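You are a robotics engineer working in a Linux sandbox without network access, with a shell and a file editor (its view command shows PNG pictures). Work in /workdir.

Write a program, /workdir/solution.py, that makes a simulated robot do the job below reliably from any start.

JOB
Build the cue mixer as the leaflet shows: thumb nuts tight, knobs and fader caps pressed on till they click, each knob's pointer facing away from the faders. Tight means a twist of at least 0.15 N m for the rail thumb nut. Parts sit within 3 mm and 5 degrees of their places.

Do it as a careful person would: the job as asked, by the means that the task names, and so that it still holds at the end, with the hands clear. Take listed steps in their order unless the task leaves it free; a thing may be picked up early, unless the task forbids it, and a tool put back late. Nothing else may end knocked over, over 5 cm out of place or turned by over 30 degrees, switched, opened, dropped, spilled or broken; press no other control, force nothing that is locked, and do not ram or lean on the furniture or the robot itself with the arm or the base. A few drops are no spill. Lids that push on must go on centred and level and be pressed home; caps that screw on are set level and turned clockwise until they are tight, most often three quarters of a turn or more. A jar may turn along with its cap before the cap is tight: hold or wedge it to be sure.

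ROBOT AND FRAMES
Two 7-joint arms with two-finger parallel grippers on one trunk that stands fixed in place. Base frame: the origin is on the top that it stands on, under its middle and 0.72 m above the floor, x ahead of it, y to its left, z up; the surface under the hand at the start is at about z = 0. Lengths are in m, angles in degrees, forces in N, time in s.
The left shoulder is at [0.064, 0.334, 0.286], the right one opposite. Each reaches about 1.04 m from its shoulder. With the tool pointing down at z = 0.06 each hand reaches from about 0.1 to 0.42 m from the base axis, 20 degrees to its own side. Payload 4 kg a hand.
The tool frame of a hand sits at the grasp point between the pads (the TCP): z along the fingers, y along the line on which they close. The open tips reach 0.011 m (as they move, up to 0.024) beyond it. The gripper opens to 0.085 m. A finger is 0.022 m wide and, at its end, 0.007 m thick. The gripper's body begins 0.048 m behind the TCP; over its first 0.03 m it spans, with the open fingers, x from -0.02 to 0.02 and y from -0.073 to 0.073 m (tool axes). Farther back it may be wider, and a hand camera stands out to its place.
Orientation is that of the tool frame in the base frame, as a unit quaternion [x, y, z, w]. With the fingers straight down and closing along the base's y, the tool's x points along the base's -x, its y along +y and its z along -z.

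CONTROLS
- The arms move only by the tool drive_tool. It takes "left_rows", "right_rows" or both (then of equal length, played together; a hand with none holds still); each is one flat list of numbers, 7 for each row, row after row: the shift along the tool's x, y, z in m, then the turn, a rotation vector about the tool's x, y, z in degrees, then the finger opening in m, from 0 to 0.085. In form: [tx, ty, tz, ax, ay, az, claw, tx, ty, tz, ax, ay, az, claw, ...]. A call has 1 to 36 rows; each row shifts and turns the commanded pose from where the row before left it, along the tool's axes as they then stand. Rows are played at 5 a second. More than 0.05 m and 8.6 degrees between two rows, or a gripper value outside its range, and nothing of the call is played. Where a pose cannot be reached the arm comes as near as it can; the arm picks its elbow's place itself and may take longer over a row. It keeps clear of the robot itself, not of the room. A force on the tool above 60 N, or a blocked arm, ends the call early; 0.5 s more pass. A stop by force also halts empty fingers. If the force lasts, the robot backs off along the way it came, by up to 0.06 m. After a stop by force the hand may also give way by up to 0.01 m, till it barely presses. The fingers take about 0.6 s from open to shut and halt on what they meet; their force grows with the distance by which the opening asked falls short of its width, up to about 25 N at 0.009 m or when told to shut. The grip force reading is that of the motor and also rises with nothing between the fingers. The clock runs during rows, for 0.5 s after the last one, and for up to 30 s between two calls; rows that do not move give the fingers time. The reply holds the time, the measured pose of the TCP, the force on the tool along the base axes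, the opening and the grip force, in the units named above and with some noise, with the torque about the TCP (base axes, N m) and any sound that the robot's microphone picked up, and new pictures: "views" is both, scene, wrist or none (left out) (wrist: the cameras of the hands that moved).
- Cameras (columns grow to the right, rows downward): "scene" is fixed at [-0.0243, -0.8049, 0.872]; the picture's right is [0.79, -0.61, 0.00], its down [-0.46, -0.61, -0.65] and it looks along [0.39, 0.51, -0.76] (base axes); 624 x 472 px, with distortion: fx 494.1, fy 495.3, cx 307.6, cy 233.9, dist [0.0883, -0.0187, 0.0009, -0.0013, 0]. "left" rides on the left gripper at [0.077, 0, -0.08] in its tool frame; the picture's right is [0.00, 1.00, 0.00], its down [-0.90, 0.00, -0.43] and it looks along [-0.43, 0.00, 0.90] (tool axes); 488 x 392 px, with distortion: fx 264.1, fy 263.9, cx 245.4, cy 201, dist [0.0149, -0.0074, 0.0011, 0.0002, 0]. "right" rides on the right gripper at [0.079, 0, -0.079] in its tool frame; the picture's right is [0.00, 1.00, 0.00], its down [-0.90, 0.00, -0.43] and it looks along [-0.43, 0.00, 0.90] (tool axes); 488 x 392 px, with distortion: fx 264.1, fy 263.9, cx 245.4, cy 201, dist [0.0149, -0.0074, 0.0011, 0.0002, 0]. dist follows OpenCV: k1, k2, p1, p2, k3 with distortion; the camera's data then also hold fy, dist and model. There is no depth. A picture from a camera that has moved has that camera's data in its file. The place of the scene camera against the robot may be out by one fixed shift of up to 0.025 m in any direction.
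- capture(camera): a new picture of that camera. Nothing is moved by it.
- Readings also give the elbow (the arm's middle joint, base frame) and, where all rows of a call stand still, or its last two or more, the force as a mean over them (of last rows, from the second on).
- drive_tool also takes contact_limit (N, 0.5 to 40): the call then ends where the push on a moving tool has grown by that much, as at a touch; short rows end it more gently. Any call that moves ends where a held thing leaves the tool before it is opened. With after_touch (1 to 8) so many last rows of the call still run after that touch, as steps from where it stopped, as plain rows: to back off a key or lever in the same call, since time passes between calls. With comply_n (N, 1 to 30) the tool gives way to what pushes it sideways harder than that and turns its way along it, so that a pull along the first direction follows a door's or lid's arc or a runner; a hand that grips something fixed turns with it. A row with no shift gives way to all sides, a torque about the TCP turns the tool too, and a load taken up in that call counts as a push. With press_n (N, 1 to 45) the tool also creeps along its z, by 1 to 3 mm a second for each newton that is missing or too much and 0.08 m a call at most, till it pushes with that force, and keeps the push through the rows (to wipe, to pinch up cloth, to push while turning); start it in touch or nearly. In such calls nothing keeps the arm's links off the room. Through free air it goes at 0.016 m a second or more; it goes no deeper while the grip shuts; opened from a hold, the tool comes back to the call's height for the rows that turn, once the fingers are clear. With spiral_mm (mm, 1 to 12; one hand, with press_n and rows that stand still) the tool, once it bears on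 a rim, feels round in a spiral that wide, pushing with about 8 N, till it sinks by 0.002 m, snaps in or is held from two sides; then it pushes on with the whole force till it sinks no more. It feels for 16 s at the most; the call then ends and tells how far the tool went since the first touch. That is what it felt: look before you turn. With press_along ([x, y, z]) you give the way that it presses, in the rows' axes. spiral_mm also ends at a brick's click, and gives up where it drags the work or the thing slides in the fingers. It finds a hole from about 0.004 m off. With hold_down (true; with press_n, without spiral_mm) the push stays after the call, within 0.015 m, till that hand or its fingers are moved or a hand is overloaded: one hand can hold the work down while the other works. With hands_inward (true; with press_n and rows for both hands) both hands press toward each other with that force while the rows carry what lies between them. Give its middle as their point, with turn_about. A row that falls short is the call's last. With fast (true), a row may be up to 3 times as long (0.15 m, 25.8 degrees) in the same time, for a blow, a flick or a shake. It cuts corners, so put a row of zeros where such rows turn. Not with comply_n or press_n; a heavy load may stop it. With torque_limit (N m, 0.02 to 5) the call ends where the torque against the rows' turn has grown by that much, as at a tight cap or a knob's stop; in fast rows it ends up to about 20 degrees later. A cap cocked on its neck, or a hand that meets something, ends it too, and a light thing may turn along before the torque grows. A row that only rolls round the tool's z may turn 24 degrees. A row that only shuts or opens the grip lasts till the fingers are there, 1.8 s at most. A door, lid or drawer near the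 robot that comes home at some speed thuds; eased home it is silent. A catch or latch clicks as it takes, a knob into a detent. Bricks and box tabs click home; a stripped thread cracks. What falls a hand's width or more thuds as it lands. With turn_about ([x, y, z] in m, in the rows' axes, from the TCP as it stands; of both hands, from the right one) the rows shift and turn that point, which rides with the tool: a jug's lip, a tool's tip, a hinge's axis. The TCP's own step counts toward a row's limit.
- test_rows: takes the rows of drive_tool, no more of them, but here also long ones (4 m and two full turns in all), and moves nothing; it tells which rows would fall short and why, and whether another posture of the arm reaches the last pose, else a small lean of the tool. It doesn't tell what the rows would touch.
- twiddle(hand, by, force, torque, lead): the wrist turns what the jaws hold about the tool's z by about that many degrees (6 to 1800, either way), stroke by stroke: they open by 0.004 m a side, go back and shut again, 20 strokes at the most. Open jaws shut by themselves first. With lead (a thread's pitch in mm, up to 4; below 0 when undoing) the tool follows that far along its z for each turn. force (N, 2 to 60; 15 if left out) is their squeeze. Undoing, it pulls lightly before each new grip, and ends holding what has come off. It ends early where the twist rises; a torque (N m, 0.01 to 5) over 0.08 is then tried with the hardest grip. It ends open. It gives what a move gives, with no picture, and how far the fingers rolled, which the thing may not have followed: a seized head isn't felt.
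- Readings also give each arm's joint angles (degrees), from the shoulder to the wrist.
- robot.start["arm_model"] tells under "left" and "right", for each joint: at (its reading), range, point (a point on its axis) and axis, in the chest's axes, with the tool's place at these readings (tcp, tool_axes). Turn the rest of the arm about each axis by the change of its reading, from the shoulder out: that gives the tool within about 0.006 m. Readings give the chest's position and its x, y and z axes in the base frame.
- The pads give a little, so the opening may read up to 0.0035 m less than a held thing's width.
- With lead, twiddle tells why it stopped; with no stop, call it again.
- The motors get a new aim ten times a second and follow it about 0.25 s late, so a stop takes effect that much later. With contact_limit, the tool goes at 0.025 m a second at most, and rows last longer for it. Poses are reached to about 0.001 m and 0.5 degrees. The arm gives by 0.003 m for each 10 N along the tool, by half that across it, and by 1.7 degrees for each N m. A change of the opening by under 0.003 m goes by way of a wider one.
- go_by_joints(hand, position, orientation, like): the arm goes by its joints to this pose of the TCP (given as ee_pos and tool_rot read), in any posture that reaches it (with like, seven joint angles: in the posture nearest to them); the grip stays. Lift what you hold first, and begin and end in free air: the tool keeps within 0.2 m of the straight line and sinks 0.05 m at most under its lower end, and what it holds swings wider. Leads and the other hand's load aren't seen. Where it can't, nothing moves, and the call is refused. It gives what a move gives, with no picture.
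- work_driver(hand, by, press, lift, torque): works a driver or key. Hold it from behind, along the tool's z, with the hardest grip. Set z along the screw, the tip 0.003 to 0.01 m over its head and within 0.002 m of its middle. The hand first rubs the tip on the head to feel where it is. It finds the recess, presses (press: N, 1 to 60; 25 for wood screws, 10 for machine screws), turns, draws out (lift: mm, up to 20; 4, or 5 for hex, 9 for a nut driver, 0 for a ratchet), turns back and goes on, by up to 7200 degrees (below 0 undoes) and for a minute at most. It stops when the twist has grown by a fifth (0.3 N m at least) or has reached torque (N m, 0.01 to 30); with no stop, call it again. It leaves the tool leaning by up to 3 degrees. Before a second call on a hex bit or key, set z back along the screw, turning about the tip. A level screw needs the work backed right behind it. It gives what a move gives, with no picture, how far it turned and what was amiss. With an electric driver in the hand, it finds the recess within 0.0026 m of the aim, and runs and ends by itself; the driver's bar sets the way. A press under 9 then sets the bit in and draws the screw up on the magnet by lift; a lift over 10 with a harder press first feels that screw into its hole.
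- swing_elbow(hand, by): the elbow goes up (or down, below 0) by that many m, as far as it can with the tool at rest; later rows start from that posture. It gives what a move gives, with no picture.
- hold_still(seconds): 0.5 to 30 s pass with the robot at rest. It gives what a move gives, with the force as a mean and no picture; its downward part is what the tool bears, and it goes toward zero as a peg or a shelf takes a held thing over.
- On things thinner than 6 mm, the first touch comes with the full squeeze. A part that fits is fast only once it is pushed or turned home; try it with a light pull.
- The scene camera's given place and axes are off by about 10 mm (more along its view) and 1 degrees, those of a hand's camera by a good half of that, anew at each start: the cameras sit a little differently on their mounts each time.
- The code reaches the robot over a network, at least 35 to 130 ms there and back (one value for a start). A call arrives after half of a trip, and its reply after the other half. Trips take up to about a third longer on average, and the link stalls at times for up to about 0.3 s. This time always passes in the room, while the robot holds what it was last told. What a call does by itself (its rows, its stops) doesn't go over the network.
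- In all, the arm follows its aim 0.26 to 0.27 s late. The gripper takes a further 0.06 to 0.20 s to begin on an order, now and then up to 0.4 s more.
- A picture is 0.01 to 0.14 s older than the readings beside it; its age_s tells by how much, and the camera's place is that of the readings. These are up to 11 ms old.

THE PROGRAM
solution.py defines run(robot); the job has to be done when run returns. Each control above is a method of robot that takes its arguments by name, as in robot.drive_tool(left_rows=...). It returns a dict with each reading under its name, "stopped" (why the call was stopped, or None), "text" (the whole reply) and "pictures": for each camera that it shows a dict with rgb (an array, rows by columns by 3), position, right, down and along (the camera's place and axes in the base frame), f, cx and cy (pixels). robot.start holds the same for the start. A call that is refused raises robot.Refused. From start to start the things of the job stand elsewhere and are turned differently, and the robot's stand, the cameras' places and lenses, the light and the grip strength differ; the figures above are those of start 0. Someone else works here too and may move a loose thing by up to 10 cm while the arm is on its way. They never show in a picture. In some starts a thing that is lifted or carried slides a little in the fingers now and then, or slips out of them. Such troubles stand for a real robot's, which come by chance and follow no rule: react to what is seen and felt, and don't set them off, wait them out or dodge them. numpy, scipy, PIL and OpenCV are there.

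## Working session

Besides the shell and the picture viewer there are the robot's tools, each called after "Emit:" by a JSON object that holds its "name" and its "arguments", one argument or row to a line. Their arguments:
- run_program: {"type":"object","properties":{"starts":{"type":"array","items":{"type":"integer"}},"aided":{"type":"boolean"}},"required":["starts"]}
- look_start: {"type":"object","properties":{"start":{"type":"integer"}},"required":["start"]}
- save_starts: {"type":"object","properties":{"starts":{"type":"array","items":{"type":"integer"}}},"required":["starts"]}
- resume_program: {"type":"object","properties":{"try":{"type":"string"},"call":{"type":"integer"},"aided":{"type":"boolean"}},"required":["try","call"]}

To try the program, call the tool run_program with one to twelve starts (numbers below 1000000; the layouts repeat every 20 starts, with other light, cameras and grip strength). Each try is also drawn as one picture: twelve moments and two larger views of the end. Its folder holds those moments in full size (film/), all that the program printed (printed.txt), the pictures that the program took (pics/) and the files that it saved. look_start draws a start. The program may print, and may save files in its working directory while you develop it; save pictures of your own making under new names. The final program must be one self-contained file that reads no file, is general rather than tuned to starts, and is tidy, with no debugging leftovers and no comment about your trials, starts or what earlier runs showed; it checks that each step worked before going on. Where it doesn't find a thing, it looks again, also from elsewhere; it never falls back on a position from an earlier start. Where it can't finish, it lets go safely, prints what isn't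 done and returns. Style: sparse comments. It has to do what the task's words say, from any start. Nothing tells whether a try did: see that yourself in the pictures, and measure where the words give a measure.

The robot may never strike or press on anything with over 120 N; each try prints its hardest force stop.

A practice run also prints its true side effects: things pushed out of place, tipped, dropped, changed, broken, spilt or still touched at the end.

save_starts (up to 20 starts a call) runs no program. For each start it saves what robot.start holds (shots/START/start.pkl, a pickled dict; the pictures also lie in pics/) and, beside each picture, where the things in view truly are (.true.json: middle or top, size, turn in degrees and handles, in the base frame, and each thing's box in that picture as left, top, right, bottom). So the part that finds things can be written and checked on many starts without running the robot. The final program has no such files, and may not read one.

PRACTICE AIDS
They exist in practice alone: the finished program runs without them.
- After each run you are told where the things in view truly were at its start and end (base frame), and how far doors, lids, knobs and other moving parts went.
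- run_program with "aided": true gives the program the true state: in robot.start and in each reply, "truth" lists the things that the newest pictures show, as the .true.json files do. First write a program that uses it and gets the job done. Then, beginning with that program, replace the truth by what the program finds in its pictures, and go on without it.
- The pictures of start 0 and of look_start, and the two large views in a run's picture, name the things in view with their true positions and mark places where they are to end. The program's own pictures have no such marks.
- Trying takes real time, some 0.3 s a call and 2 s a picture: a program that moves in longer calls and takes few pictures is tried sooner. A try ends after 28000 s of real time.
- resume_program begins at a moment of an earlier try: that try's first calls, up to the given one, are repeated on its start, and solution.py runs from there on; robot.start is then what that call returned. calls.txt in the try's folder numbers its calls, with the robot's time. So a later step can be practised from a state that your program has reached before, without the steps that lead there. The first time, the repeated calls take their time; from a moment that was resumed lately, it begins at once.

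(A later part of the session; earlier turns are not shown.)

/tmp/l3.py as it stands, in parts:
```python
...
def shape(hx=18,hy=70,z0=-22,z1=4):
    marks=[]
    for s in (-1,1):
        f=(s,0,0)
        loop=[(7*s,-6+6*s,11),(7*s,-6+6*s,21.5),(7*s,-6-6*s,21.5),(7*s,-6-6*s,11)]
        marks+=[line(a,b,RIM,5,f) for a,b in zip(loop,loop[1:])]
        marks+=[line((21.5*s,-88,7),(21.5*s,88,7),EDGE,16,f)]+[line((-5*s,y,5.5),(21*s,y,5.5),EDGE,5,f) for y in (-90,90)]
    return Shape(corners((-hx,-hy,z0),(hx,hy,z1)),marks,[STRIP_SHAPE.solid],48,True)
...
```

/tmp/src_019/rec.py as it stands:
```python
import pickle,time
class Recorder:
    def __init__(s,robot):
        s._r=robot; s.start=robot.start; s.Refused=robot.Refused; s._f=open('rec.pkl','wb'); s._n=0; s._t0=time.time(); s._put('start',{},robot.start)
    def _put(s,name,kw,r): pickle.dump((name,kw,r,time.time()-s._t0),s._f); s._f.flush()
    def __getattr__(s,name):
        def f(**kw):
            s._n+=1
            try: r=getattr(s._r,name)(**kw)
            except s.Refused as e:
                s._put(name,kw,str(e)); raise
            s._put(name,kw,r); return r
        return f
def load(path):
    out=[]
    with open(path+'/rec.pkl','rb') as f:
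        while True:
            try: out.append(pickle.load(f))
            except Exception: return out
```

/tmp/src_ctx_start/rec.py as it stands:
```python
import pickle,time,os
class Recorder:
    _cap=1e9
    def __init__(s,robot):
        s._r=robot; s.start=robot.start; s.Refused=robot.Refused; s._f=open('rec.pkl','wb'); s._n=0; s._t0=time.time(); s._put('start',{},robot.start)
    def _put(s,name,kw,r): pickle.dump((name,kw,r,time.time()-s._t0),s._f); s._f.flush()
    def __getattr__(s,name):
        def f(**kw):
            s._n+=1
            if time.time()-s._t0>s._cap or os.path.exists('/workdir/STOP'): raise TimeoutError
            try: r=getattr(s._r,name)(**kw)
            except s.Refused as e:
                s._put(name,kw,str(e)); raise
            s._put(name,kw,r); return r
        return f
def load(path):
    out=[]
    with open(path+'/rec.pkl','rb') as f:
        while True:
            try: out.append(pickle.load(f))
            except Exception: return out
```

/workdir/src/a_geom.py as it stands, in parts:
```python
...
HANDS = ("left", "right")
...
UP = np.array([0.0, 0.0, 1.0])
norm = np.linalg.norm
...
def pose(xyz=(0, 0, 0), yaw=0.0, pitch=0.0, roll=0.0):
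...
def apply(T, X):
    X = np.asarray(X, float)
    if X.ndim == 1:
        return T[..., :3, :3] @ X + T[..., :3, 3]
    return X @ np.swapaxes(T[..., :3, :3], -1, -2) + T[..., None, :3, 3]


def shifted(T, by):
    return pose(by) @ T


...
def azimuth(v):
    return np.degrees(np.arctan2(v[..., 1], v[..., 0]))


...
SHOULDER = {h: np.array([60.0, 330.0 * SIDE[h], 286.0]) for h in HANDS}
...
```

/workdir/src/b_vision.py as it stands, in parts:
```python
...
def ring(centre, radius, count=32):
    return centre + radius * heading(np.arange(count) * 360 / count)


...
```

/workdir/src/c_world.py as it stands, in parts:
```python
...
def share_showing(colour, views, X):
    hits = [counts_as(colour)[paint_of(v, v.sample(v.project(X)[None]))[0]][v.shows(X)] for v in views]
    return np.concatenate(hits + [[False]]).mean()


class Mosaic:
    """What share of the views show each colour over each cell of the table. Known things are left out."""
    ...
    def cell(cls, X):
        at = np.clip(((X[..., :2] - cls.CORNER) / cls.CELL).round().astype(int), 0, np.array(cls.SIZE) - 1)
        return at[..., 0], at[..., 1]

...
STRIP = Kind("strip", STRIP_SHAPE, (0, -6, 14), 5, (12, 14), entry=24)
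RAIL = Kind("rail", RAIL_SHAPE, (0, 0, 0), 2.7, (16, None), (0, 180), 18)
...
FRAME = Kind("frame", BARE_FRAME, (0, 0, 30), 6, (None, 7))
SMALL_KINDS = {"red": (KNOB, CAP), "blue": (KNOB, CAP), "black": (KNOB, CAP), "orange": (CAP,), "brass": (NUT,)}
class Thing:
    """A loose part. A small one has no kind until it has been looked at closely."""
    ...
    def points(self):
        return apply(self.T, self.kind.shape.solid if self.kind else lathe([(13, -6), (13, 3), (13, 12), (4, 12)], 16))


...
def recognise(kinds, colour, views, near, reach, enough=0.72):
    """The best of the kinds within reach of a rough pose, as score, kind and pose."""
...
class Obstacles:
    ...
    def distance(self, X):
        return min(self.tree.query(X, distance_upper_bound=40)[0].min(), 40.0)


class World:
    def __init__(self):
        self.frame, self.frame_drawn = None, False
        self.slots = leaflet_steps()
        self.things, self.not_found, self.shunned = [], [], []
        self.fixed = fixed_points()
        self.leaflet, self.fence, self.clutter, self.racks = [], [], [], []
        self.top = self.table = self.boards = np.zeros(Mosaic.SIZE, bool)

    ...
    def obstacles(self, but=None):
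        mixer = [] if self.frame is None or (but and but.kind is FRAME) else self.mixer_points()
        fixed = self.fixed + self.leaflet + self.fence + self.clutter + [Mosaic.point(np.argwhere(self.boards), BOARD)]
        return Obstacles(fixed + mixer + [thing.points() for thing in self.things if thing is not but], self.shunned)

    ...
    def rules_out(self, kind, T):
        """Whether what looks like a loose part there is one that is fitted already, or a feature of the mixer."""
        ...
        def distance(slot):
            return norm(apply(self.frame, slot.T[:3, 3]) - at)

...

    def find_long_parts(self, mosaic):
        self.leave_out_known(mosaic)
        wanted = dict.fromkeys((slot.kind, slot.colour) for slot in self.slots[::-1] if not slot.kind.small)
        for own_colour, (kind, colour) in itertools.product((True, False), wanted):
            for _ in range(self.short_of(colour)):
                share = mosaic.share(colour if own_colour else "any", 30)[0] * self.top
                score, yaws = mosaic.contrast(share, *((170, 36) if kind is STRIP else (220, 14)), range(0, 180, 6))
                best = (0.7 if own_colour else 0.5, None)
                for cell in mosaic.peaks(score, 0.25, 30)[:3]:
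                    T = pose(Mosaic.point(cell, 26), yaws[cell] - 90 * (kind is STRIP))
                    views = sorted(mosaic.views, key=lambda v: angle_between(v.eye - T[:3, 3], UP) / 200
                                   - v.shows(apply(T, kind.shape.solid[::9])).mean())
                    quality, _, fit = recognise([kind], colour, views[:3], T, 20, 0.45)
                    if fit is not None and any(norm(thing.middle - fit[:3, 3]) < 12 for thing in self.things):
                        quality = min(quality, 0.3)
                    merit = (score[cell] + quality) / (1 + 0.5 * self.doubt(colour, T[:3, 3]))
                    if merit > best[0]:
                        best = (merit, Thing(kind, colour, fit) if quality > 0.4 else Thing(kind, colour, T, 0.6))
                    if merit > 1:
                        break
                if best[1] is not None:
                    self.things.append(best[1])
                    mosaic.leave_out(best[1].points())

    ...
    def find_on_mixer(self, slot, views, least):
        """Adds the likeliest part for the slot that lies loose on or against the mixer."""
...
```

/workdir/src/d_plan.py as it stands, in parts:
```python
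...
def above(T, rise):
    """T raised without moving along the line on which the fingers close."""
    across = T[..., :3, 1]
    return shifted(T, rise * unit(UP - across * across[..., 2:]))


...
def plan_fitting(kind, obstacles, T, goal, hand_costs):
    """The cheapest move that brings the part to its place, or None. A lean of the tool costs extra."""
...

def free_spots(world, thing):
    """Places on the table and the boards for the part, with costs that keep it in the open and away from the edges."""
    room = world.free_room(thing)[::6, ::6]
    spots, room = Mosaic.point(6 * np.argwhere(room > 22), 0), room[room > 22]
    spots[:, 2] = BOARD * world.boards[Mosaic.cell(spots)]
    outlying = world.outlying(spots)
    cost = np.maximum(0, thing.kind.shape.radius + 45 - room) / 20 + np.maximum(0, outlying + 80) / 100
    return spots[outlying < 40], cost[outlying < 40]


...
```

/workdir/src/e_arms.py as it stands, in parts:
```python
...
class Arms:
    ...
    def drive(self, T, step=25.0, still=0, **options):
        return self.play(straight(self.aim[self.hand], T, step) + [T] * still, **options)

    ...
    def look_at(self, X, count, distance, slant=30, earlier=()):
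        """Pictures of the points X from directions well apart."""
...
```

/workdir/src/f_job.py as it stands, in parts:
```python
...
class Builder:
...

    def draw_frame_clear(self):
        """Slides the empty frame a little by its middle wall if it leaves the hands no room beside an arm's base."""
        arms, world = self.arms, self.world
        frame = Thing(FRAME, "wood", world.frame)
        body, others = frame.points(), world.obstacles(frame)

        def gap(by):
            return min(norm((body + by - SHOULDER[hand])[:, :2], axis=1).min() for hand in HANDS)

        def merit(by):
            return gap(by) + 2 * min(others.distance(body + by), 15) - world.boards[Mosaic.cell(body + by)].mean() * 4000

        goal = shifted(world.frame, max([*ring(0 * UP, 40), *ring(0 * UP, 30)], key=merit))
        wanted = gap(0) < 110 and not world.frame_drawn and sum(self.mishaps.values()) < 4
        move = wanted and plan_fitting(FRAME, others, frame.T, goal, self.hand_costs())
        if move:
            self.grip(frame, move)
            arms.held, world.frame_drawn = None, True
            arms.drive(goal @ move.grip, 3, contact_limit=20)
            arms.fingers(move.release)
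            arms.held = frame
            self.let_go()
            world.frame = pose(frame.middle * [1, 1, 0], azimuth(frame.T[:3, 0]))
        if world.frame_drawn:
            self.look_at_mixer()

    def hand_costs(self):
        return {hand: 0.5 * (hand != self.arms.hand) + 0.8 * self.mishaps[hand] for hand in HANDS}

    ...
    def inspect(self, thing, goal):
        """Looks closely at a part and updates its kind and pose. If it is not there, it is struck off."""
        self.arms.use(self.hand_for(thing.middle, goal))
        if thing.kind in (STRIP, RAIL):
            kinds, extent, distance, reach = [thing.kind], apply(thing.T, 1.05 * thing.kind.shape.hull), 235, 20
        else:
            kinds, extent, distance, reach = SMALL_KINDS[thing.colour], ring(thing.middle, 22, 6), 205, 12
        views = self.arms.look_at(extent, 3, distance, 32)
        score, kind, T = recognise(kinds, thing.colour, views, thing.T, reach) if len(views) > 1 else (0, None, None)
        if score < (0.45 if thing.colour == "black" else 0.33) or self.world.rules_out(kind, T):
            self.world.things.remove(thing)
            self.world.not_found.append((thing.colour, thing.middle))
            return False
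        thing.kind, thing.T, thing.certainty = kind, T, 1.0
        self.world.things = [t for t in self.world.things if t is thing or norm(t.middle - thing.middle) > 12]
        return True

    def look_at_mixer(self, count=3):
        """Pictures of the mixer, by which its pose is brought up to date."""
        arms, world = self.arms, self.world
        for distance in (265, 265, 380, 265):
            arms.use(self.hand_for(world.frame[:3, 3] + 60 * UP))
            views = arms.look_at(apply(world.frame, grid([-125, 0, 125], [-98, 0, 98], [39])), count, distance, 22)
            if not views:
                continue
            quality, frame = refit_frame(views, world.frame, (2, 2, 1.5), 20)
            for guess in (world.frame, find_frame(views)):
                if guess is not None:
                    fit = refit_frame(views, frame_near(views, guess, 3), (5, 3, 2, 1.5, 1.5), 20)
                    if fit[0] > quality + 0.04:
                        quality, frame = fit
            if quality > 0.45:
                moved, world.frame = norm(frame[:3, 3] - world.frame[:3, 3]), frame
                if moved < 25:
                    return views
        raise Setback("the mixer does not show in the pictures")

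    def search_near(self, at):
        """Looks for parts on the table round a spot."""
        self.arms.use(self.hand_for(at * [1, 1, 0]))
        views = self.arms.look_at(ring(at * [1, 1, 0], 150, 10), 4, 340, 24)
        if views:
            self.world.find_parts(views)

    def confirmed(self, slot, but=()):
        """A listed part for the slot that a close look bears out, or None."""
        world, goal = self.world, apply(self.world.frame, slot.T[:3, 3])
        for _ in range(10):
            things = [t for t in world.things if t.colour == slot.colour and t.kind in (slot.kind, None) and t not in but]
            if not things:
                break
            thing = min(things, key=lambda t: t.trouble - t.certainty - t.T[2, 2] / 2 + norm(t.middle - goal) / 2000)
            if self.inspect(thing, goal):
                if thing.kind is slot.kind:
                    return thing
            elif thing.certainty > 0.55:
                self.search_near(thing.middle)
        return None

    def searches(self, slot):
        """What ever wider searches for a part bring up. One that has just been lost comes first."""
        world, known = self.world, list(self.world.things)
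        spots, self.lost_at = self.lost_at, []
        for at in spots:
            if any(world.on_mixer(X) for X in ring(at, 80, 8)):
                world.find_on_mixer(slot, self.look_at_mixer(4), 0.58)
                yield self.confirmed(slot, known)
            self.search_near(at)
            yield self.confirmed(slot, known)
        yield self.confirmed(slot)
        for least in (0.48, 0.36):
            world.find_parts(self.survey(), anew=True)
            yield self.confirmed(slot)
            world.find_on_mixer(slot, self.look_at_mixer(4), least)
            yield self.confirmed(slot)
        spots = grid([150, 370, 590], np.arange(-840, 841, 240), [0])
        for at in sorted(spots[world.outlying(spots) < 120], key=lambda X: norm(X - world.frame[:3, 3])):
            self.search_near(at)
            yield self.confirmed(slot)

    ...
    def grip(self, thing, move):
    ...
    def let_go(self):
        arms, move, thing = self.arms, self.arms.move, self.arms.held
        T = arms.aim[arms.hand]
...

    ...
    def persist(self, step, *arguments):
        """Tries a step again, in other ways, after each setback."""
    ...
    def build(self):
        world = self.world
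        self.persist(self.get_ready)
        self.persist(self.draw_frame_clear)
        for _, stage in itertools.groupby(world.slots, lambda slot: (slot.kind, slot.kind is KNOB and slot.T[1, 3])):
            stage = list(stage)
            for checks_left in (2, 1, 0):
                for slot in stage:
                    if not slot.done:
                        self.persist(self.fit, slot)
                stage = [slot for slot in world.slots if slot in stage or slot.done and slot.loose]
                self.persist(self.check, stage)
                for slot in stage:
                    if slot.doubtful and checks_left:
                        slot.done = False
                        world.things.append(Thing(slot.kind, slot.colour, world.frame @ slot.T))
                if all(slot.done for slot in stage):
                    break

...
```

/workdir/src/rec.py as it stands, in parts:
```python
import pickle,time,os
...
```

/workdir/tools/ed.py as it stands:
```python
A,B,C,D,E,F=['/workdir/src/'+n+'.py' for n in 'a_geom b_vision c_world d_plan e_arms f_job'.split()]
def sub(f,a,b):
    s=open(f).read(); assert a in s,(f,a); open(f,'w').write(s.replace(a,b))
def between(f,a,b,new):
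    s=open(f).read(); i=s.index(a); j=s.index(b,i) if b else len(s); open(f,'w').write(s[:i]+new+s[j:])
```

View /workdir/my/z.png

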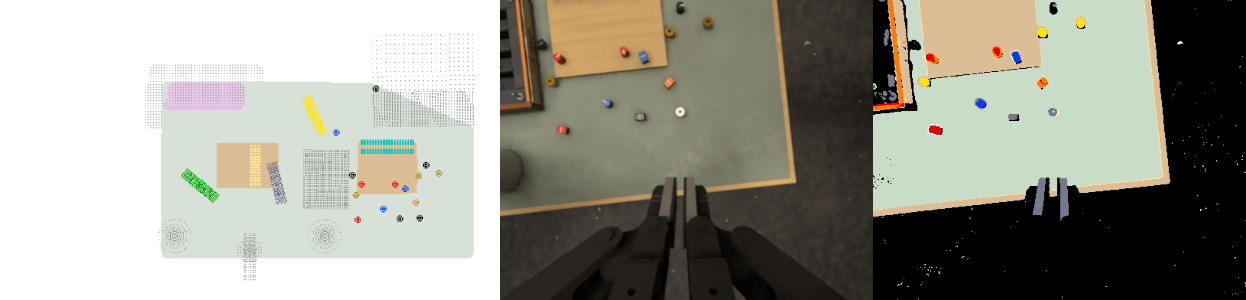

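```bash
cd /workdir; python3 - <<'E'
exec(open('tools/ed.py').read())
between(F,'''        if thing.kind in (STRIP, RAIL):
            kinds, extent''','    def look_at_mixer','''        if thing.kind in (STRIP, RAIL):
            views = self.arms.look_at(apply(thing.T, 1.05 * thing.kind.shape.hull), 3, 235, 32)
        else:
            views = self.arms.look_at(ring(thing.middle, 22, 6), 3, 205, 32)
        return self.world.identify(thing, views)

''')
sub(F,'''        """Looks closely at a part and updates its kind and pose. If it is not there, it is struck off."""
''','')
sub(C,'''    def find_long_parts(self, mosaic):''','''    def identify(self, thing, views):
        """Updates a part's kind, colour and pose from close views. If it is not there, it is struck off."""
        guesses = [(thing.colour, 0.45 if thing.colour == "black" else 0.33)]
        if thing.kind is None:
            guesses += [(colour, 0.55) for colour in SMALL_KINDS
                        if colour != thing.colour and share_showing(colour, views, ring(thing.middle, 6)) > 0.2]
        for colour, least in guesses if len(views) > 1 else ():
            kinds = SMALL_KINDS.get(colour, [thing.kind])
            score, kind, T = recognise(kinds, colour, views, thing.T, 12 if kinds[0].small else 20)
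            if score > least and not self.rules_out(kind, T):
                thing.kind, thing.colour, thing.T, thing.certainty = kind, colour, T, 1.0
                self.things = [t for t in self.things if t is thing or norm(t.middle - thing.middle) > 12]
                return True
        self.things.remove(thing)
        self.not_found.append((thing.colour, thing.middle))
        return False

    def find_long_parts(self, mosaic):''')
between(F,'    def confirmed(self','    def searches(','''    def confirmed(self, slot, but=(), any_colour=False):
        """A listed part for the slot that a close look bears out, or None."""
        world, goal = self.world, apply(self.world.frame, slot.T[:3, 3])
        for _ in range(20 if any_colour else 10):
            things = [t for t in world.things if t.colour == slot.colour and t.kind in (slot.kind, None) and t not in but]
            things.sort(key=lambda t: t.trouble - t.certainty - t.T[2, 2] / 2 + norm(t.middle - goal) / 2000)
            things += sorted((t for t in world.things if any_colour and t.kind is None), key=lambda t: t.certainty)
            if not things:
                break
            thing = things[0]
            if self.inspect(thing, goal):
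                if (thing.kind, thing.colour) == (slot.kind, slot.colour):
                    return thing
            elif thing.certainty > 0.55:
                self.search_near(thing.middle)
        return None

''')
sub(F,'''            world.find_on_mixer(slot, self.look_at_mixer(4), least)
            yield self.confirmed(slot)
''','''            world.find_on_mixer(slot, self.look_at_mixer(4), least)
            yield self.confirmed(slot, any_colour=slot.kind.small)
''')
between(F,'    def draw_frame_clear','    def hand_costs','''    def move_frame(self, goal):
        """Lifts the empty frame a little by its middle wall and sets it down at the goal."""
        arms, world = self.arms, self.world
        if any(self.mishaps.values()):
            self.look_at_mixer()
        for _ in range(4 - sum(self.mishaps.values())):
            frame = Thing(FRAME, "wood", world.frame)
            move = norm((goal - frame.T)[:3, 3]) > 8 and plan_fitting(FRAME, world.obstacles(frame), frame.T, goal,
                                                                      self.hand_costs())
            if not move:
                return
            self.grip(frame, move)
            arms.held = None
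            arms.drive(above(frame.T @ move.grip, 8), 2)
            arms.drive(above(goal @ move.grip, 8), 3, contact_limit=20)
            arms.drive(above(arms.aim[arms.hand], (goal @ move.grip - arms.aim[arms.hand])[2, 3]), 2)
            arms.held = frame
            self.let_go()
            world.frame = pose(frame.middle * [1, 1, 0], azimuth(frame.T[:3, 0]))
            self.look_at_mixer()

''')
sub(F,'self.persist(self.draw_frame_clear)','self.persist(self.move_frame, working_place(world))')
sub(C,'self.frame, self.frame_drawn = None, False','self.frame = None')
sub(D,'def free_spots(','''def working_place(world):
    """The frame's pose, shifted a little if it leaves the hands no room beside an arm's base."""
    frame = Thing(FRAME, "wood", world.frame)
    body, others = frame.points(), world.obstacles(frame)

    def gap(by):
        return min(norm((body + by - SHOULDER[hand])[:, :2], axis=1).min() for hand in HANDS)

    def merit(by):
        return gap(by) + 2 * min(others.distance(body + by), 15) - 4000 * world.boards[Mosaic.cell(body + by)].mean()

    return frame.T if gap(0) > 110 else shifted(frame.T, max([*ring(0 * UP, 40), *ring(0 * UP, 30)], key=merit))


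def free_spots(''')
E
python3 tools/nuts.py runs/027* | awk '{s=$0; sub(/ [0-9]+s .* [0-9]+! /," ",s); print s}' | grep -v "F[0-9]! F[0-9]! F[34][0-9](" | cut -c1-150; python3 tools/nuts.py runs/027* | sed -E 's/.*g\[[0-9]+, ([0-9]+)\].*\(([-0-9.]+)\).*/\1:\2/' | grep : | tr '\n' ' '
```

```text
62 295 r lean22 g[17, 22] F6 F12! F1! F40(-0.02) n=22
63 205 l lean0 g[17, 28] F6 F12! F1! F40(0.08) n=18
66 302 l lean1 g[11, 20] F6 128s 252 F100 F100 F52 F100 F100 F52 F90! F1! n=15
76 483 r lean0 g[] F0 -2s n=0
36:0.15 35:0.21 34:0.21 36:0.11 26:0.15 26:0.12 25:0.11 26:0.20 22:0.13 22:-0.02 23:0.11 28:0.08 28:0.15 28:0.09 28:0.12 41:0.26 42:0.17 42:0.23 40:0.22 19:-0.03 19:0.07 20:0.03 19:0.05 40:0.16 41:0.35 39:0.29 39:0.14 26:0.08 25:0.15 25:0.07 26:0.01 27:0.14 28:0.08 27:0.09 28:0.12 40:0.16 39:0.28 40:0.05 39:0.14 40:0.29 41:0.09 38:0.16 40:0.38 
```

```bash
cd /workdir; ls; wc -l src/*.py; ls runs | tail -15; cat tools/build.sh tools/devbuild.sh
```

```text
data
my
pics
runs
shots
solution.py
src
start0
tools
   148 src/a_geom.py
   362 src/b_vision.py
   588 src/c_world.py
   335 src/d_plan.py
   169 src/e_arms.py
   463 src/f_job.py
    74 src/harness.py
    21 src/rec.py
  2160 total
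025_start57
025_start58
025_start59
027_start60
027_start61
027_start62
027_start63
027_start64
027_start65
027_start66
027_start68
027_start73
027_start76
027_start78
027_start79
cd /workdir; cat src/[a-f]_*.py > solution.py; wc solution.py
cd /workdir; (cat src/[a-f]_*.py src/rec.py; grep -v "^from rec import\|^for f in sorted(glob" src/harness.py; echo "def run(robot): full(robot,${1:-65})") > solution.py; python3 -c "import ast;ast.parse(open('solution.py').read())"; wc solution.py
```

```bash
cd /workdir; cat src/f_job.py
```

```text
# ---------------------------------------------------------------- the job

THREAD_PITCH, THREAD_TURNS = 1.0, 6
SNUG, LAST_TWIST = 0.1, 40
LIGHT_SQUEEZE = 5.0
RESTING_PUSH = 1.5


class NotFound(Setback):
    """A part is nowhere to be seen."""


class Builder:
    def __init__(self, robot):
        self.world = World()
        self.arms = Arms(robot, self.world)
        self.surveys = 0
        self.mishaps = dict.fromkeys(HANDS, 0)
        self.lost_at = []

    def survey(self):
        """Pictures of the whole table from high up, from other places each time."""
        arms, views = self.arms, []
        stations = [(-72, 360), (-48, 470), (-24, 340), (0, 540), (24, 340), (48, 500), (72, 360), (96, 420)]
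        if self.surveys:
            stations = [(outward + (9, -9, 0)[self.surveys % 3], 860 - radius) for outward, radius in stations]
        self.surveys += 1
        for hand in sorted(HANDS, key=lambda h: SIDE[h] * arms.aim[h][1, 3]):
            arms.use(hand)
            arms.fingers(4)
            for outward, radius in stations[::-1] if hand in arms.parked else stations:
                try:
                    arms.travel(downward(beside(hand, outward, radius), (outward - 90) * SIDE[hand], 25))
                    views.append(arms.picture())
                except Setback:
                    continue
            if SIDE[hand] * azimuth(arms.aim[hand][:3, 3] - SHOULDER[hand]) > 85:
                arms.parked.add(hand)
        return views

    def get_ready(self):
        """Finds the frame, calibrates both hand cameras on it and maps the table."""
        arms, world = self.arms, self.world
        for arms.hand in HANDS:
            arms.drive(shifted(arms.tool, max(1.0, 370 - arms.tool[2, 3]) * UP), claw=4)
        for _ in range(3):
            overview = self.survey()
            world.frame = find_frame(overview)
            if world.frame is not None:
                break
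        else:
            raise Setback("the frame was not found")
        for hand, mount in arms.mounts.items():
            mount.table_colour = table_colour([view for view in overview if view.hand == hand])
        world.frame = calibrate(overview, world.frame)
        world.map_table(overview)
        close = []
        for hand in sorted(HANDS, key=lambda h: h != arms.hand):
            arms.use(hand)
            close += arms.look_at(apply(world.frame, grid([-125, 0, 125], [-98, 0, 98], [39])), 5, 265, 24)
        world.frame = calibrate(overview + close, world.frame)
        world.map_table(overview)
        world.racks = [apply(thing.T, block((-70, -22, 0), (70, 22, 0))) for thing in world.things if thing.kind is RAIL]

    def move_frame(self, goal):
        """Lifts the empty frame a little by its middle wall and sets it down at the goal."""
        arms, world = self.arms, self.world
        if any(self.mishaps.values()):
            self.look_at_mixer()
        for _ in range(4 - sum(self.mishaps.values())):
            frame = Thing(FRAME, "wood", world.frame)
            move = norm((goal - frame.T)[:3, 3]) > 8 and plan_fitting(FRAME, world.obstacles(frame), frame.T, goal,
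                                                                      self.hand_costs())
            if not move:
                return
            self.grip(frame, move)
            arms.held = None
            arms.drive(above(frame.T @ move.grip, 8), 2)
            arms.drive(above(goal @ move.grip, 8), 3, contact_limit=20)
            arms.drive(above(arms.aim[arms.hand], (goal @ move.grip - arms.aim[arms.hand])[2, 3]), 2)
            arms.held = frame
            self.let_go()
            world.frame = pose(frame.middle * [1, 1, 0], azimuth(frame.T[:3, 0]))
            self.look_at_mixer()

    def hand_costs(self):
        return {hand: 0.5 * (hand != self.arms.hand) + 0.8 * self.mishaps[hand] for hand in HANDS}

    def hand_for(self, at, goal=None):
        def cost(hand):
            total = self.hand_costs()[hand] + min(upright_cost(hand, at + 20 * UP, 70), 3)
            total += max(0, norm((at - SHOULDER[hand])[:2]) - 640) / 60
            return total + (0 if goal is None else min(upright_cost(hand, goal + 20 * UP, 30), 1))

        return self.arms.hand if self.arms.held else min(HANDS, key=cost)

    def inspect(self, thing, goal):
        self.arms.use(self.hand_for(thing.middle, goal))
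        if thing.kind in (STRIP, RAIL):
            views = self.arms.look_at(apply(thing.T, 1.05 * thing.kind.shape.hull), 3, 235, 32)
        else:
            views = self.arms.look_at(ring(thing.middle, 22, 6), 3, 205, 32)
        return self.world.identify(thing, views)

    def look_at_mixer(self, count=3):
        """Pictures of the mixer, by which its pose is brought up to date."""
        arms, world = self.arms, self.world
        for distance in (265, 265, 380, 265):
            arms.use(self.hand_for(world.frame[:3, 3] + 60 * UP))
            views = arms.look_at(apply(world.frame, grid([-125, 0, 125], [-98, 0, 98], [39])), count, distance, 22)
            if not views:
                continue
            quality, frame = refit_frame(views, world.frame, (2, 2, 1.5), 20)
            for guess in (world.frame, find_frame(views)):
                if guess is not None:
                    fit = refit_frame(views, frame_near(views, guess, 3), (5, 3, 2, 1.5, 1.5), 20)
                    if fit[0] > quality + 0.04:
                        quality, frame = fit
            if quality > 0.45:
                moved, world.frame = norm(frame[:3, 3] - world.frame[:3, 3]), frame
                if moved < 25:
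                    return views
        raise Setback("the mixer does not show in the pictures")

    def search_near(self, at):
        """Looks for parts on the table round a spot."""
        self.arms.use(self.hand_for(at * [1, 1, 0]))
        views = self.arms.look_at(ring(at * [1, 1, 0], 150, 10), 4, 340, 24)
        if views:
            self.world.find_parts(views)

    def confirmed(self, slot, but=(), any_colour=False):
        """A listed part for the slot that a close look bears out, or None."""
        world, goal = self.world, apply(self.world.frame, slot.T[:3, 3])
        for _ in range(20 if any_colour else 10):
            things = [t for t in world.things if t.colour == slot.colour and t.kind in (slot.kind, None) and t not in but]
            things.sort(key=lambda t: t.trouble - t.certainty - t.T[2, 2] / 2 + norm(t.middle - goal) / 2000)
            things += sorted((t for t in world.things if any_colour and t.kind is None), key=lambda t: t.certainty)
            if not things:
                break
            thing = things[0]
            if self.inspect(thing, goal):
                if (thing.kind, thing.colour) == (slot.kind, slot.colour):
                    return thing
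            elif thing.certainty > 0.55:
                self.search_near(thing.middle)
        return None

    def searches(self, slot):
        """What ever wider searches for a part bring up. One that has just been lost comes first."""
        world, known = self.world, list(self.world.things)
        spots, self.lost_at = self.lost_at, []
        for at in spots:
            if any(world.on_mixer(X) for X in ring(at, 80, 8)):
                world.find_on_mixer(slot, self.look_at_mixer(4), 0.58)
                yield self.confirmed(slot, known)
            self.search_near(at)
            yield self.confirmed(slot, known)
        yield self.confirmed(slot)
        for least in (0.48, 0.36):
            world.find_parts(self.survey(), anew=True)
            yield self.confirmed(slot)
            world.find_on_mixer(slot, self.look_at_mixer(4), least)
            yield self.confirmed(slot, any_colour=slot.kind.small)
        spots = grid([150, 370, 590], np.arange(-840, 841, 240), [0])
        for at in sorted(spots[world.outlying(spots) < 120], key=lambda X: norm(X - world.frame[:3, 3])):
            self.search_near(at)
            yield self.confirmed(slot)

    def next_part(self, slot):
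        for thing in self.searches(slot):
            if thing:
                return thing
        raise NotFound(f"no {slot.colour} {slot.kind.name} was found")

    def grip(self, thing, move):
        arms, T = self.arms, thing.T @ move.grip
        arms.use(move.hand)
        self.world.shunned.append(T)
        arms.hover(T, rise_to_carry(thing.kind, thing.T))
        if not arms.drive(T, 5, claw=move.opening, contact_limit=5) and norm(arms.tool[:3, 3] - T[:3, 3]) > 1.5:
            raise Setback("the fingers did not get down to the part")
        arms.fingers(move.width - LIGHT_SQUEEZE if thing.kind.small and move.square else 0)
        if not (move.width - 3 if move.square else 12) < arms.opening < move.width + 2:
            raise Setback("the grip missed the part")
        self.world.shunned.pop()
        arms.held, arms.move = thing, move

    def comes_off(self):
        """Lifts the held part, at first with a light pull if it is on the mixer. Tells whether it came along."""
        arms = self.arms
        T = arms.aim[arms.hand]
        part = T @ inv(arms.move.grip)
        if self.world.on_mixer(part[:3, 3]) and not arms.drive(above(T, 20), 1.5, contact_limit=8):
            return False
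        arms.drive(above(T, rise_to_carry(arms.held.kind, part)), 12)
        return True

    def let_go(self):
        arms, move, thing = self.arms, self.arms.move, self.arms.held
        T = arms.aim[arms.hand]
        arms.held, thing.T = None, arms.tool @ inv(move.grip)
        arms.fingers(move.release)
        arms.drive(above(T, rise_to_carry(thing.kind, thing.T)), 12)

    def pick(self, thing, move):
        self.grip(thing, move)
        if not self.comes_off():
            self.let_go()
            thing.trouble += 1
            raise Setback(f"the {thing.kind.name} is stuck")

    def set_down(self):
        arms, move = self.arms, self.arms.move
        T = move.target @ move.grip
        self.world.shunned.append(T)
        arms.hover(T, rise_to_carry(arms.held.kind, move.target))
        if arms.drive(above(T, 6), 5, contact_limit=4) and arms.drive(above(T, -6), 1.2, contact_limit=3):
            raise Setback("there is nothing to set the part on")
        if arms.tool[2, 3] > T[2, 3] + 12:
            raise Setback("something is in the way")
        self.world.shunned.pop()
        self.let_go()

    def make_room(self, thing, goal):
        """Moves away the small part that is nearest to this one or to its place."""
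        def gap(other):
            return min(norm(thing.points() - other.middle, axis=1).min(), norm(goal[:3, 3] - other.middle))

        for other in sorted(self.world.things, key=gap):
            if other is not thing and other.colour in SMALL_KINDS and gap(other) < 60:
                if not self.inspect(other, None):
                    return
                move = Regrasp(self.world, other, None, self.hand_costs()).plan()
                if move:
                    self.pick(other, move)
                    self.set_down()
                    return
        self.world.find_parts(self.survey(), anew=True)
        raise Setback(f"there is no room to grip the {thing.kind.name}")

    def take_part(self, slot):
        """Grips a part for the slot and brings it there, first standing it up or within reach if need be."""
        arms, world, kind = self.arms, self.world, slot.kind
        for regrasps in range(6):
            thing = self.next_part(slot)
            goal, obstacles, costs = world.frame @ slot.T, world.obstacles(thing), self.hand_costs()
            upright = angle_between(thing.T[:3, 2], UP) < (10 if kind.small else 16)
            off = thing.middle - goal[:3, 3]
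            started = norm(off[:2]) < 2.5 and off[2] < kind.entry - 1
            move = upright and plan_fitting(kind, obstacles, thing.T, goal, costs)
            if move and started and kind is not KNOB and turn_between(thing.T, move.target) < 16:
                self.grip(thing, move)
                return
            at_best = plan_fitting(kind, obstacles, goal, goal, costs)
            awkward = at_best and (not move or not regrasps and move.cost > at_best.cost + 7.5)
            regrasp = awkward and Regrasp(world, thing, goal, costs).plan()
            if regrasp:
                self.pick(thing, regrasp)
                self.set_down()
            elif move:
                self.pick(thing, move)
                slot.latched = False
                world.shunned.append(move.target @ move.grip)
                arms.hover(move.target @ move.grip, rise_to_carry(kind, move.target))
                return
            else:
                self.make_room(thing, goal)
        raise Setback(f"the {kind.name} could not be stood up")

    def height(self):
        """How far the held part is over its seat."""
        move = self.arms.move
        return (self.arms.tool @ inv(move.grip) - move.target)[2, 3]

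    def lower_to(self, height, step):
        move = self.arms.move
        return self.arms.drive(above(move.target @ move.grip, min(height, self.height())), step, contact_limit=3.5)

    def check_hold(self):
        """Allows for a slide of the part in the fingers. Tells whether the mixer still stands where it did."""
        arms, move, thing = self.arms, self.arms.move, self.arms.held
        view = arms.picture()
        expected = view.tool @ inv(move.grip)
        seen = pose_in_hand(thing, view, expected)
        if seen is None:
            raise Setback(f"the {thing.kind.name} is askew in the fingers")
        if norm(seen[:3, 3] - expected[:3, 3]) < (1.2 if thing.kind is STRIP else 2.5):
            turn = azimuth(expected[:3, :3].T @ seen[:3, 0]) * (thing.kind is KNOB)
            seen = expected @ pose(yaw=turn * np.interp(abs(turn), [3, 7], [0.4, 1]))
        move.grip = inv(seen) @ view.tool
        view.blank(view.clear, apply(seen, thing.kind.shape.solid), 4)
        quality, frame = refit_frame([view], self.world.frame, (2, 2, 1.5), 1)
        return quality > 0.48 and norm((frame @ inv(self.world.frame) @ move.target - move.target)[:3, 3]) < 1.6

    def push_home(self, slot):
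        """Brings the held part down on its seat, or a nut to the start of its thread. Tells whether it got there."""
        arms, kind = self.arms, slot.kind
        entered = {STRIP: 1.2, RAIL: 3.0, NUT: 7.0, KNOB: 7.0, CAP: 4.9}[kind]
        self.lower_to(kind.entry + 3, 2)
        self.lower_to(-2 if kind.small else -5, 1.2 if kind.small else 2)
        if not slot.latched and self.height() > entered:
            arms.press(8, 4, spiral_mm=4)
            arms.press(RESTING_PUSH, 4)
        if kind not in (KNOB, CAP):
            return self.height() < entered + 1
        for force in (18, 28):
            if slot.loose and self.height() < entered:
                arms.press(force, 6)
        arms.press(RESTING_PUSH, 4)
        return slot.latched

    def insert(self, slot):
        arms, world, move, thing, kind = self.arms, self.world, self.arms.move, self.arms.held, slot.kind
        arms.fingers(0)
        for attempt in range(3):
            if self.lower_to(kind.entry + 4, 5) and kind is KNOB:
                self.lower_to(6, 1.5)
            if (slot.latched or self.check_hold() or attempt) and self.push_home(slot):
                break
            if not self.comes_off():
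                slot.latched = kind in (KNOB, CAP)
                break
            before = world.frame
            self.look_at_mixer()
            move.target = world.frame @ inv(before) @ move.target
            arms.hover(move.target @ move.grip, rise_to_carry(kind, move.target))
        else:
            raise Setback(f"the {kind.name} did not go on")
        if kind is NUT:
            arms.held, thing.T = None, arms.tool @ inv(move.grip)
            self.screw_down(thing)
            arms.held = thing
        self.let_go()
        if slot.loose:
            raise Setback(f"the {kind.name} came loose")
        world.things.remove(thing)

    def screw_down(self, nut):
        """Runs the nut down stroke by stroke till it resists three times, then twists it as hard as the pads can."""
        arms, move = self.arms, self.arms.move
        start, axis = arms.tool, nut.middle
        start = shifted(start, (move.target @ move.grip - start)[2, 3] * UP)
        back, on = stroke_range(arms.hand, start, axis, self.world.obstacles(nut), move.release)
        fast = bool(angle_between(start[:3, 2], -UP) < 3)
        angle, total, stops = 0.0, 360 * np.clip(THREAD_TURNS - self.height() / THREAD_PITCH, 0, THREAD_TURNS), 0

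        def stroke(to, step, feed):
            angles = np.linspace(angle, to, int(abs(to - angle) // step) + 2)[1:]
            turns_left = np.maximum(THREAD_TURNS - (total + feed * (angles - angle)) / 360, 0)
            return list(shifted(turned(start, axis, angles), THREAD_PITCH * turns_left[:, None] * UP))

        while total < 360 * (THREAD_TURNS + 3) and on - back > LAST_TWIST:
            firm = stops or total > 360 * (THREAD_TURNS + 0.7)
            squeeze = 0 if firm else move.width - LIGHT_SQUEEZE
            if on - angle < LAST_TWIST:
                path, angle = stroke(back, 20 if fast else 7.5, 0), back
                arms.play([arms.aim[arms.hand]] + path, move.release, fast=fast)
                arms.aim[arms.hand] = arms.tool
                path = straight(arms.tool, path[-1])
                arms.play(path + path[-1:], [move.release] * len(path) + [squeeze])
            arms.fingers(squeeze)
            if stops == 3:
                arms.play(stroke(angle + LAST_TWIST, 3, 1))
                return
            if firm:
                arms.play(stroke(min(on, angle + 100), 3, 1), torque_limit=SNUG)
            else:
                arms.play(stroke(on, 20 if fast else 7.5, 1), torque_limit=SNUG, fast=fast)
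            gone = wrap(azimuth(start[:3, 1]) - azimuth(arms.aim[arms.hand][:3, 1])) - angle
            angle, total = angle + gone, total + max(gone, 5)
            stops = stops + 1 if "torque" in (arms.reply["stopped"] or "") else 0
        raise Setback("the thumb nut did not get tight")

    def free_hand(self, setback):
        """After a setback: puts back what is held, or notes where it was lost, and raises the hand."""
        arms, thing, move = self.arms, self.arms.held, self.arms.move
        if isinstance(setback, Slipped):
            arms.held = None
            self.world.things.remove(thing)
            way = arms.came_from - arms.tool[:3, 3]
            self.lost_at = [arms.tool[:3, 3] + min(back, norm(way)) * unit(way) for back in (60, 300) if back < norm(way) + 150]
        else:
            self.mishaps[arms.hand] += 1
        if arms.held and move.target is not thing.T and self.comes_off():
            move.target = thing.T
            self.set_down()
        elif arms.held:
            arms.drive(shifted(arms.aim[arms.hand], -arms.tool[2, 3] * UP), 4, contact_limit=4)
            self.let_go()
        else:
            arms.fingers(max(arms.claw[arms.hand], min(arms.opening + 6, 40)))
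            arms.drive(shifted(arms.aim[arms.hand], np.clip(150 - arms.tool[2, 3], 15, 90) * UP), 12)

    def fit(self, slot):
        self.take_part(slot)
        self.insert(slot)
        slot.done = True

    def persist(self, step, *arguments):
        """Tries a step again, in other ways, after each setback."""
        self.mishaps, self.world.shunned, setback = dict.fromkeys(HANDS, 0), [], None
        for _ in range(16):
            try:
                if setback:
                    self.free_hand(setback)
                return step(*arguments)
            except NotFound:
                raise
            except Setback as error:
                setback = error
                print(f"Trying again: {setback}")
        raise setback

    def check(self, slots):
        """Marks those of the fitted parts that do not sit right, even at a second, closer look."""
        world, views = self.world, self.look_at_mixer()
        for slot in slots:
            slot.doubtful = slot.loose
            if not sits_right(slot, views, world.frame, 3):
                outline = apply(world.frame @ slot.T, slot.kind.shape.hull)
                self.arms.use(self.hand_for(outline.mean(0)))
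                closer = self.arms.look_at(outline, 3, 200 if slot.kind.small else 240, 26)
                slot.doubtful |= not sits_right(slot, closer or views, world.frame, 4)

    def build(self):
        world = self.world
        self.persist(self.get_ready)
        self.persist(self.move_frame, working_place(world))
        for _, stage in itertools.groupby(world.slots, lambda slot: (slot.kind, slot.kind is KNOB and slot.T[1, 3])):
            stage = list(stage)
            for checks_left in (2, 1, 0):
                for slot in stage:
                    if not slot.done:
                        self.persist(self.fit, slot)
                stage = [slot for slot in world.slots if slot in stage or slot.done and slot.loose]
                self.persist(self.check, stage)
                for slot in stage:
                    if slot.doubtful and checks_left:
                        slot.done = False
                        world.things.append(Thing(slot.kind, slot.colour, world.frame @ slot.T))
                if all(slot.done for slot in stage):
                    break

    def give_up(self, setback):
        print(f"Stopped: {setback}")
        for _ in range(3):
            try:
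                return self.free_hand(setback)
            except Setback as error:
                setback = error


def run(robot):
    builder = Builder(robot)
    try:
        builder.build()
    except Setback as setback:
        builder.give_up(setback)
    left = [str(slot) for slot in builder.world.slots if slot.doubtful or not slot.done]
    print("Not done: " + "; ".join(left) if left else "The mixer is built.")
```

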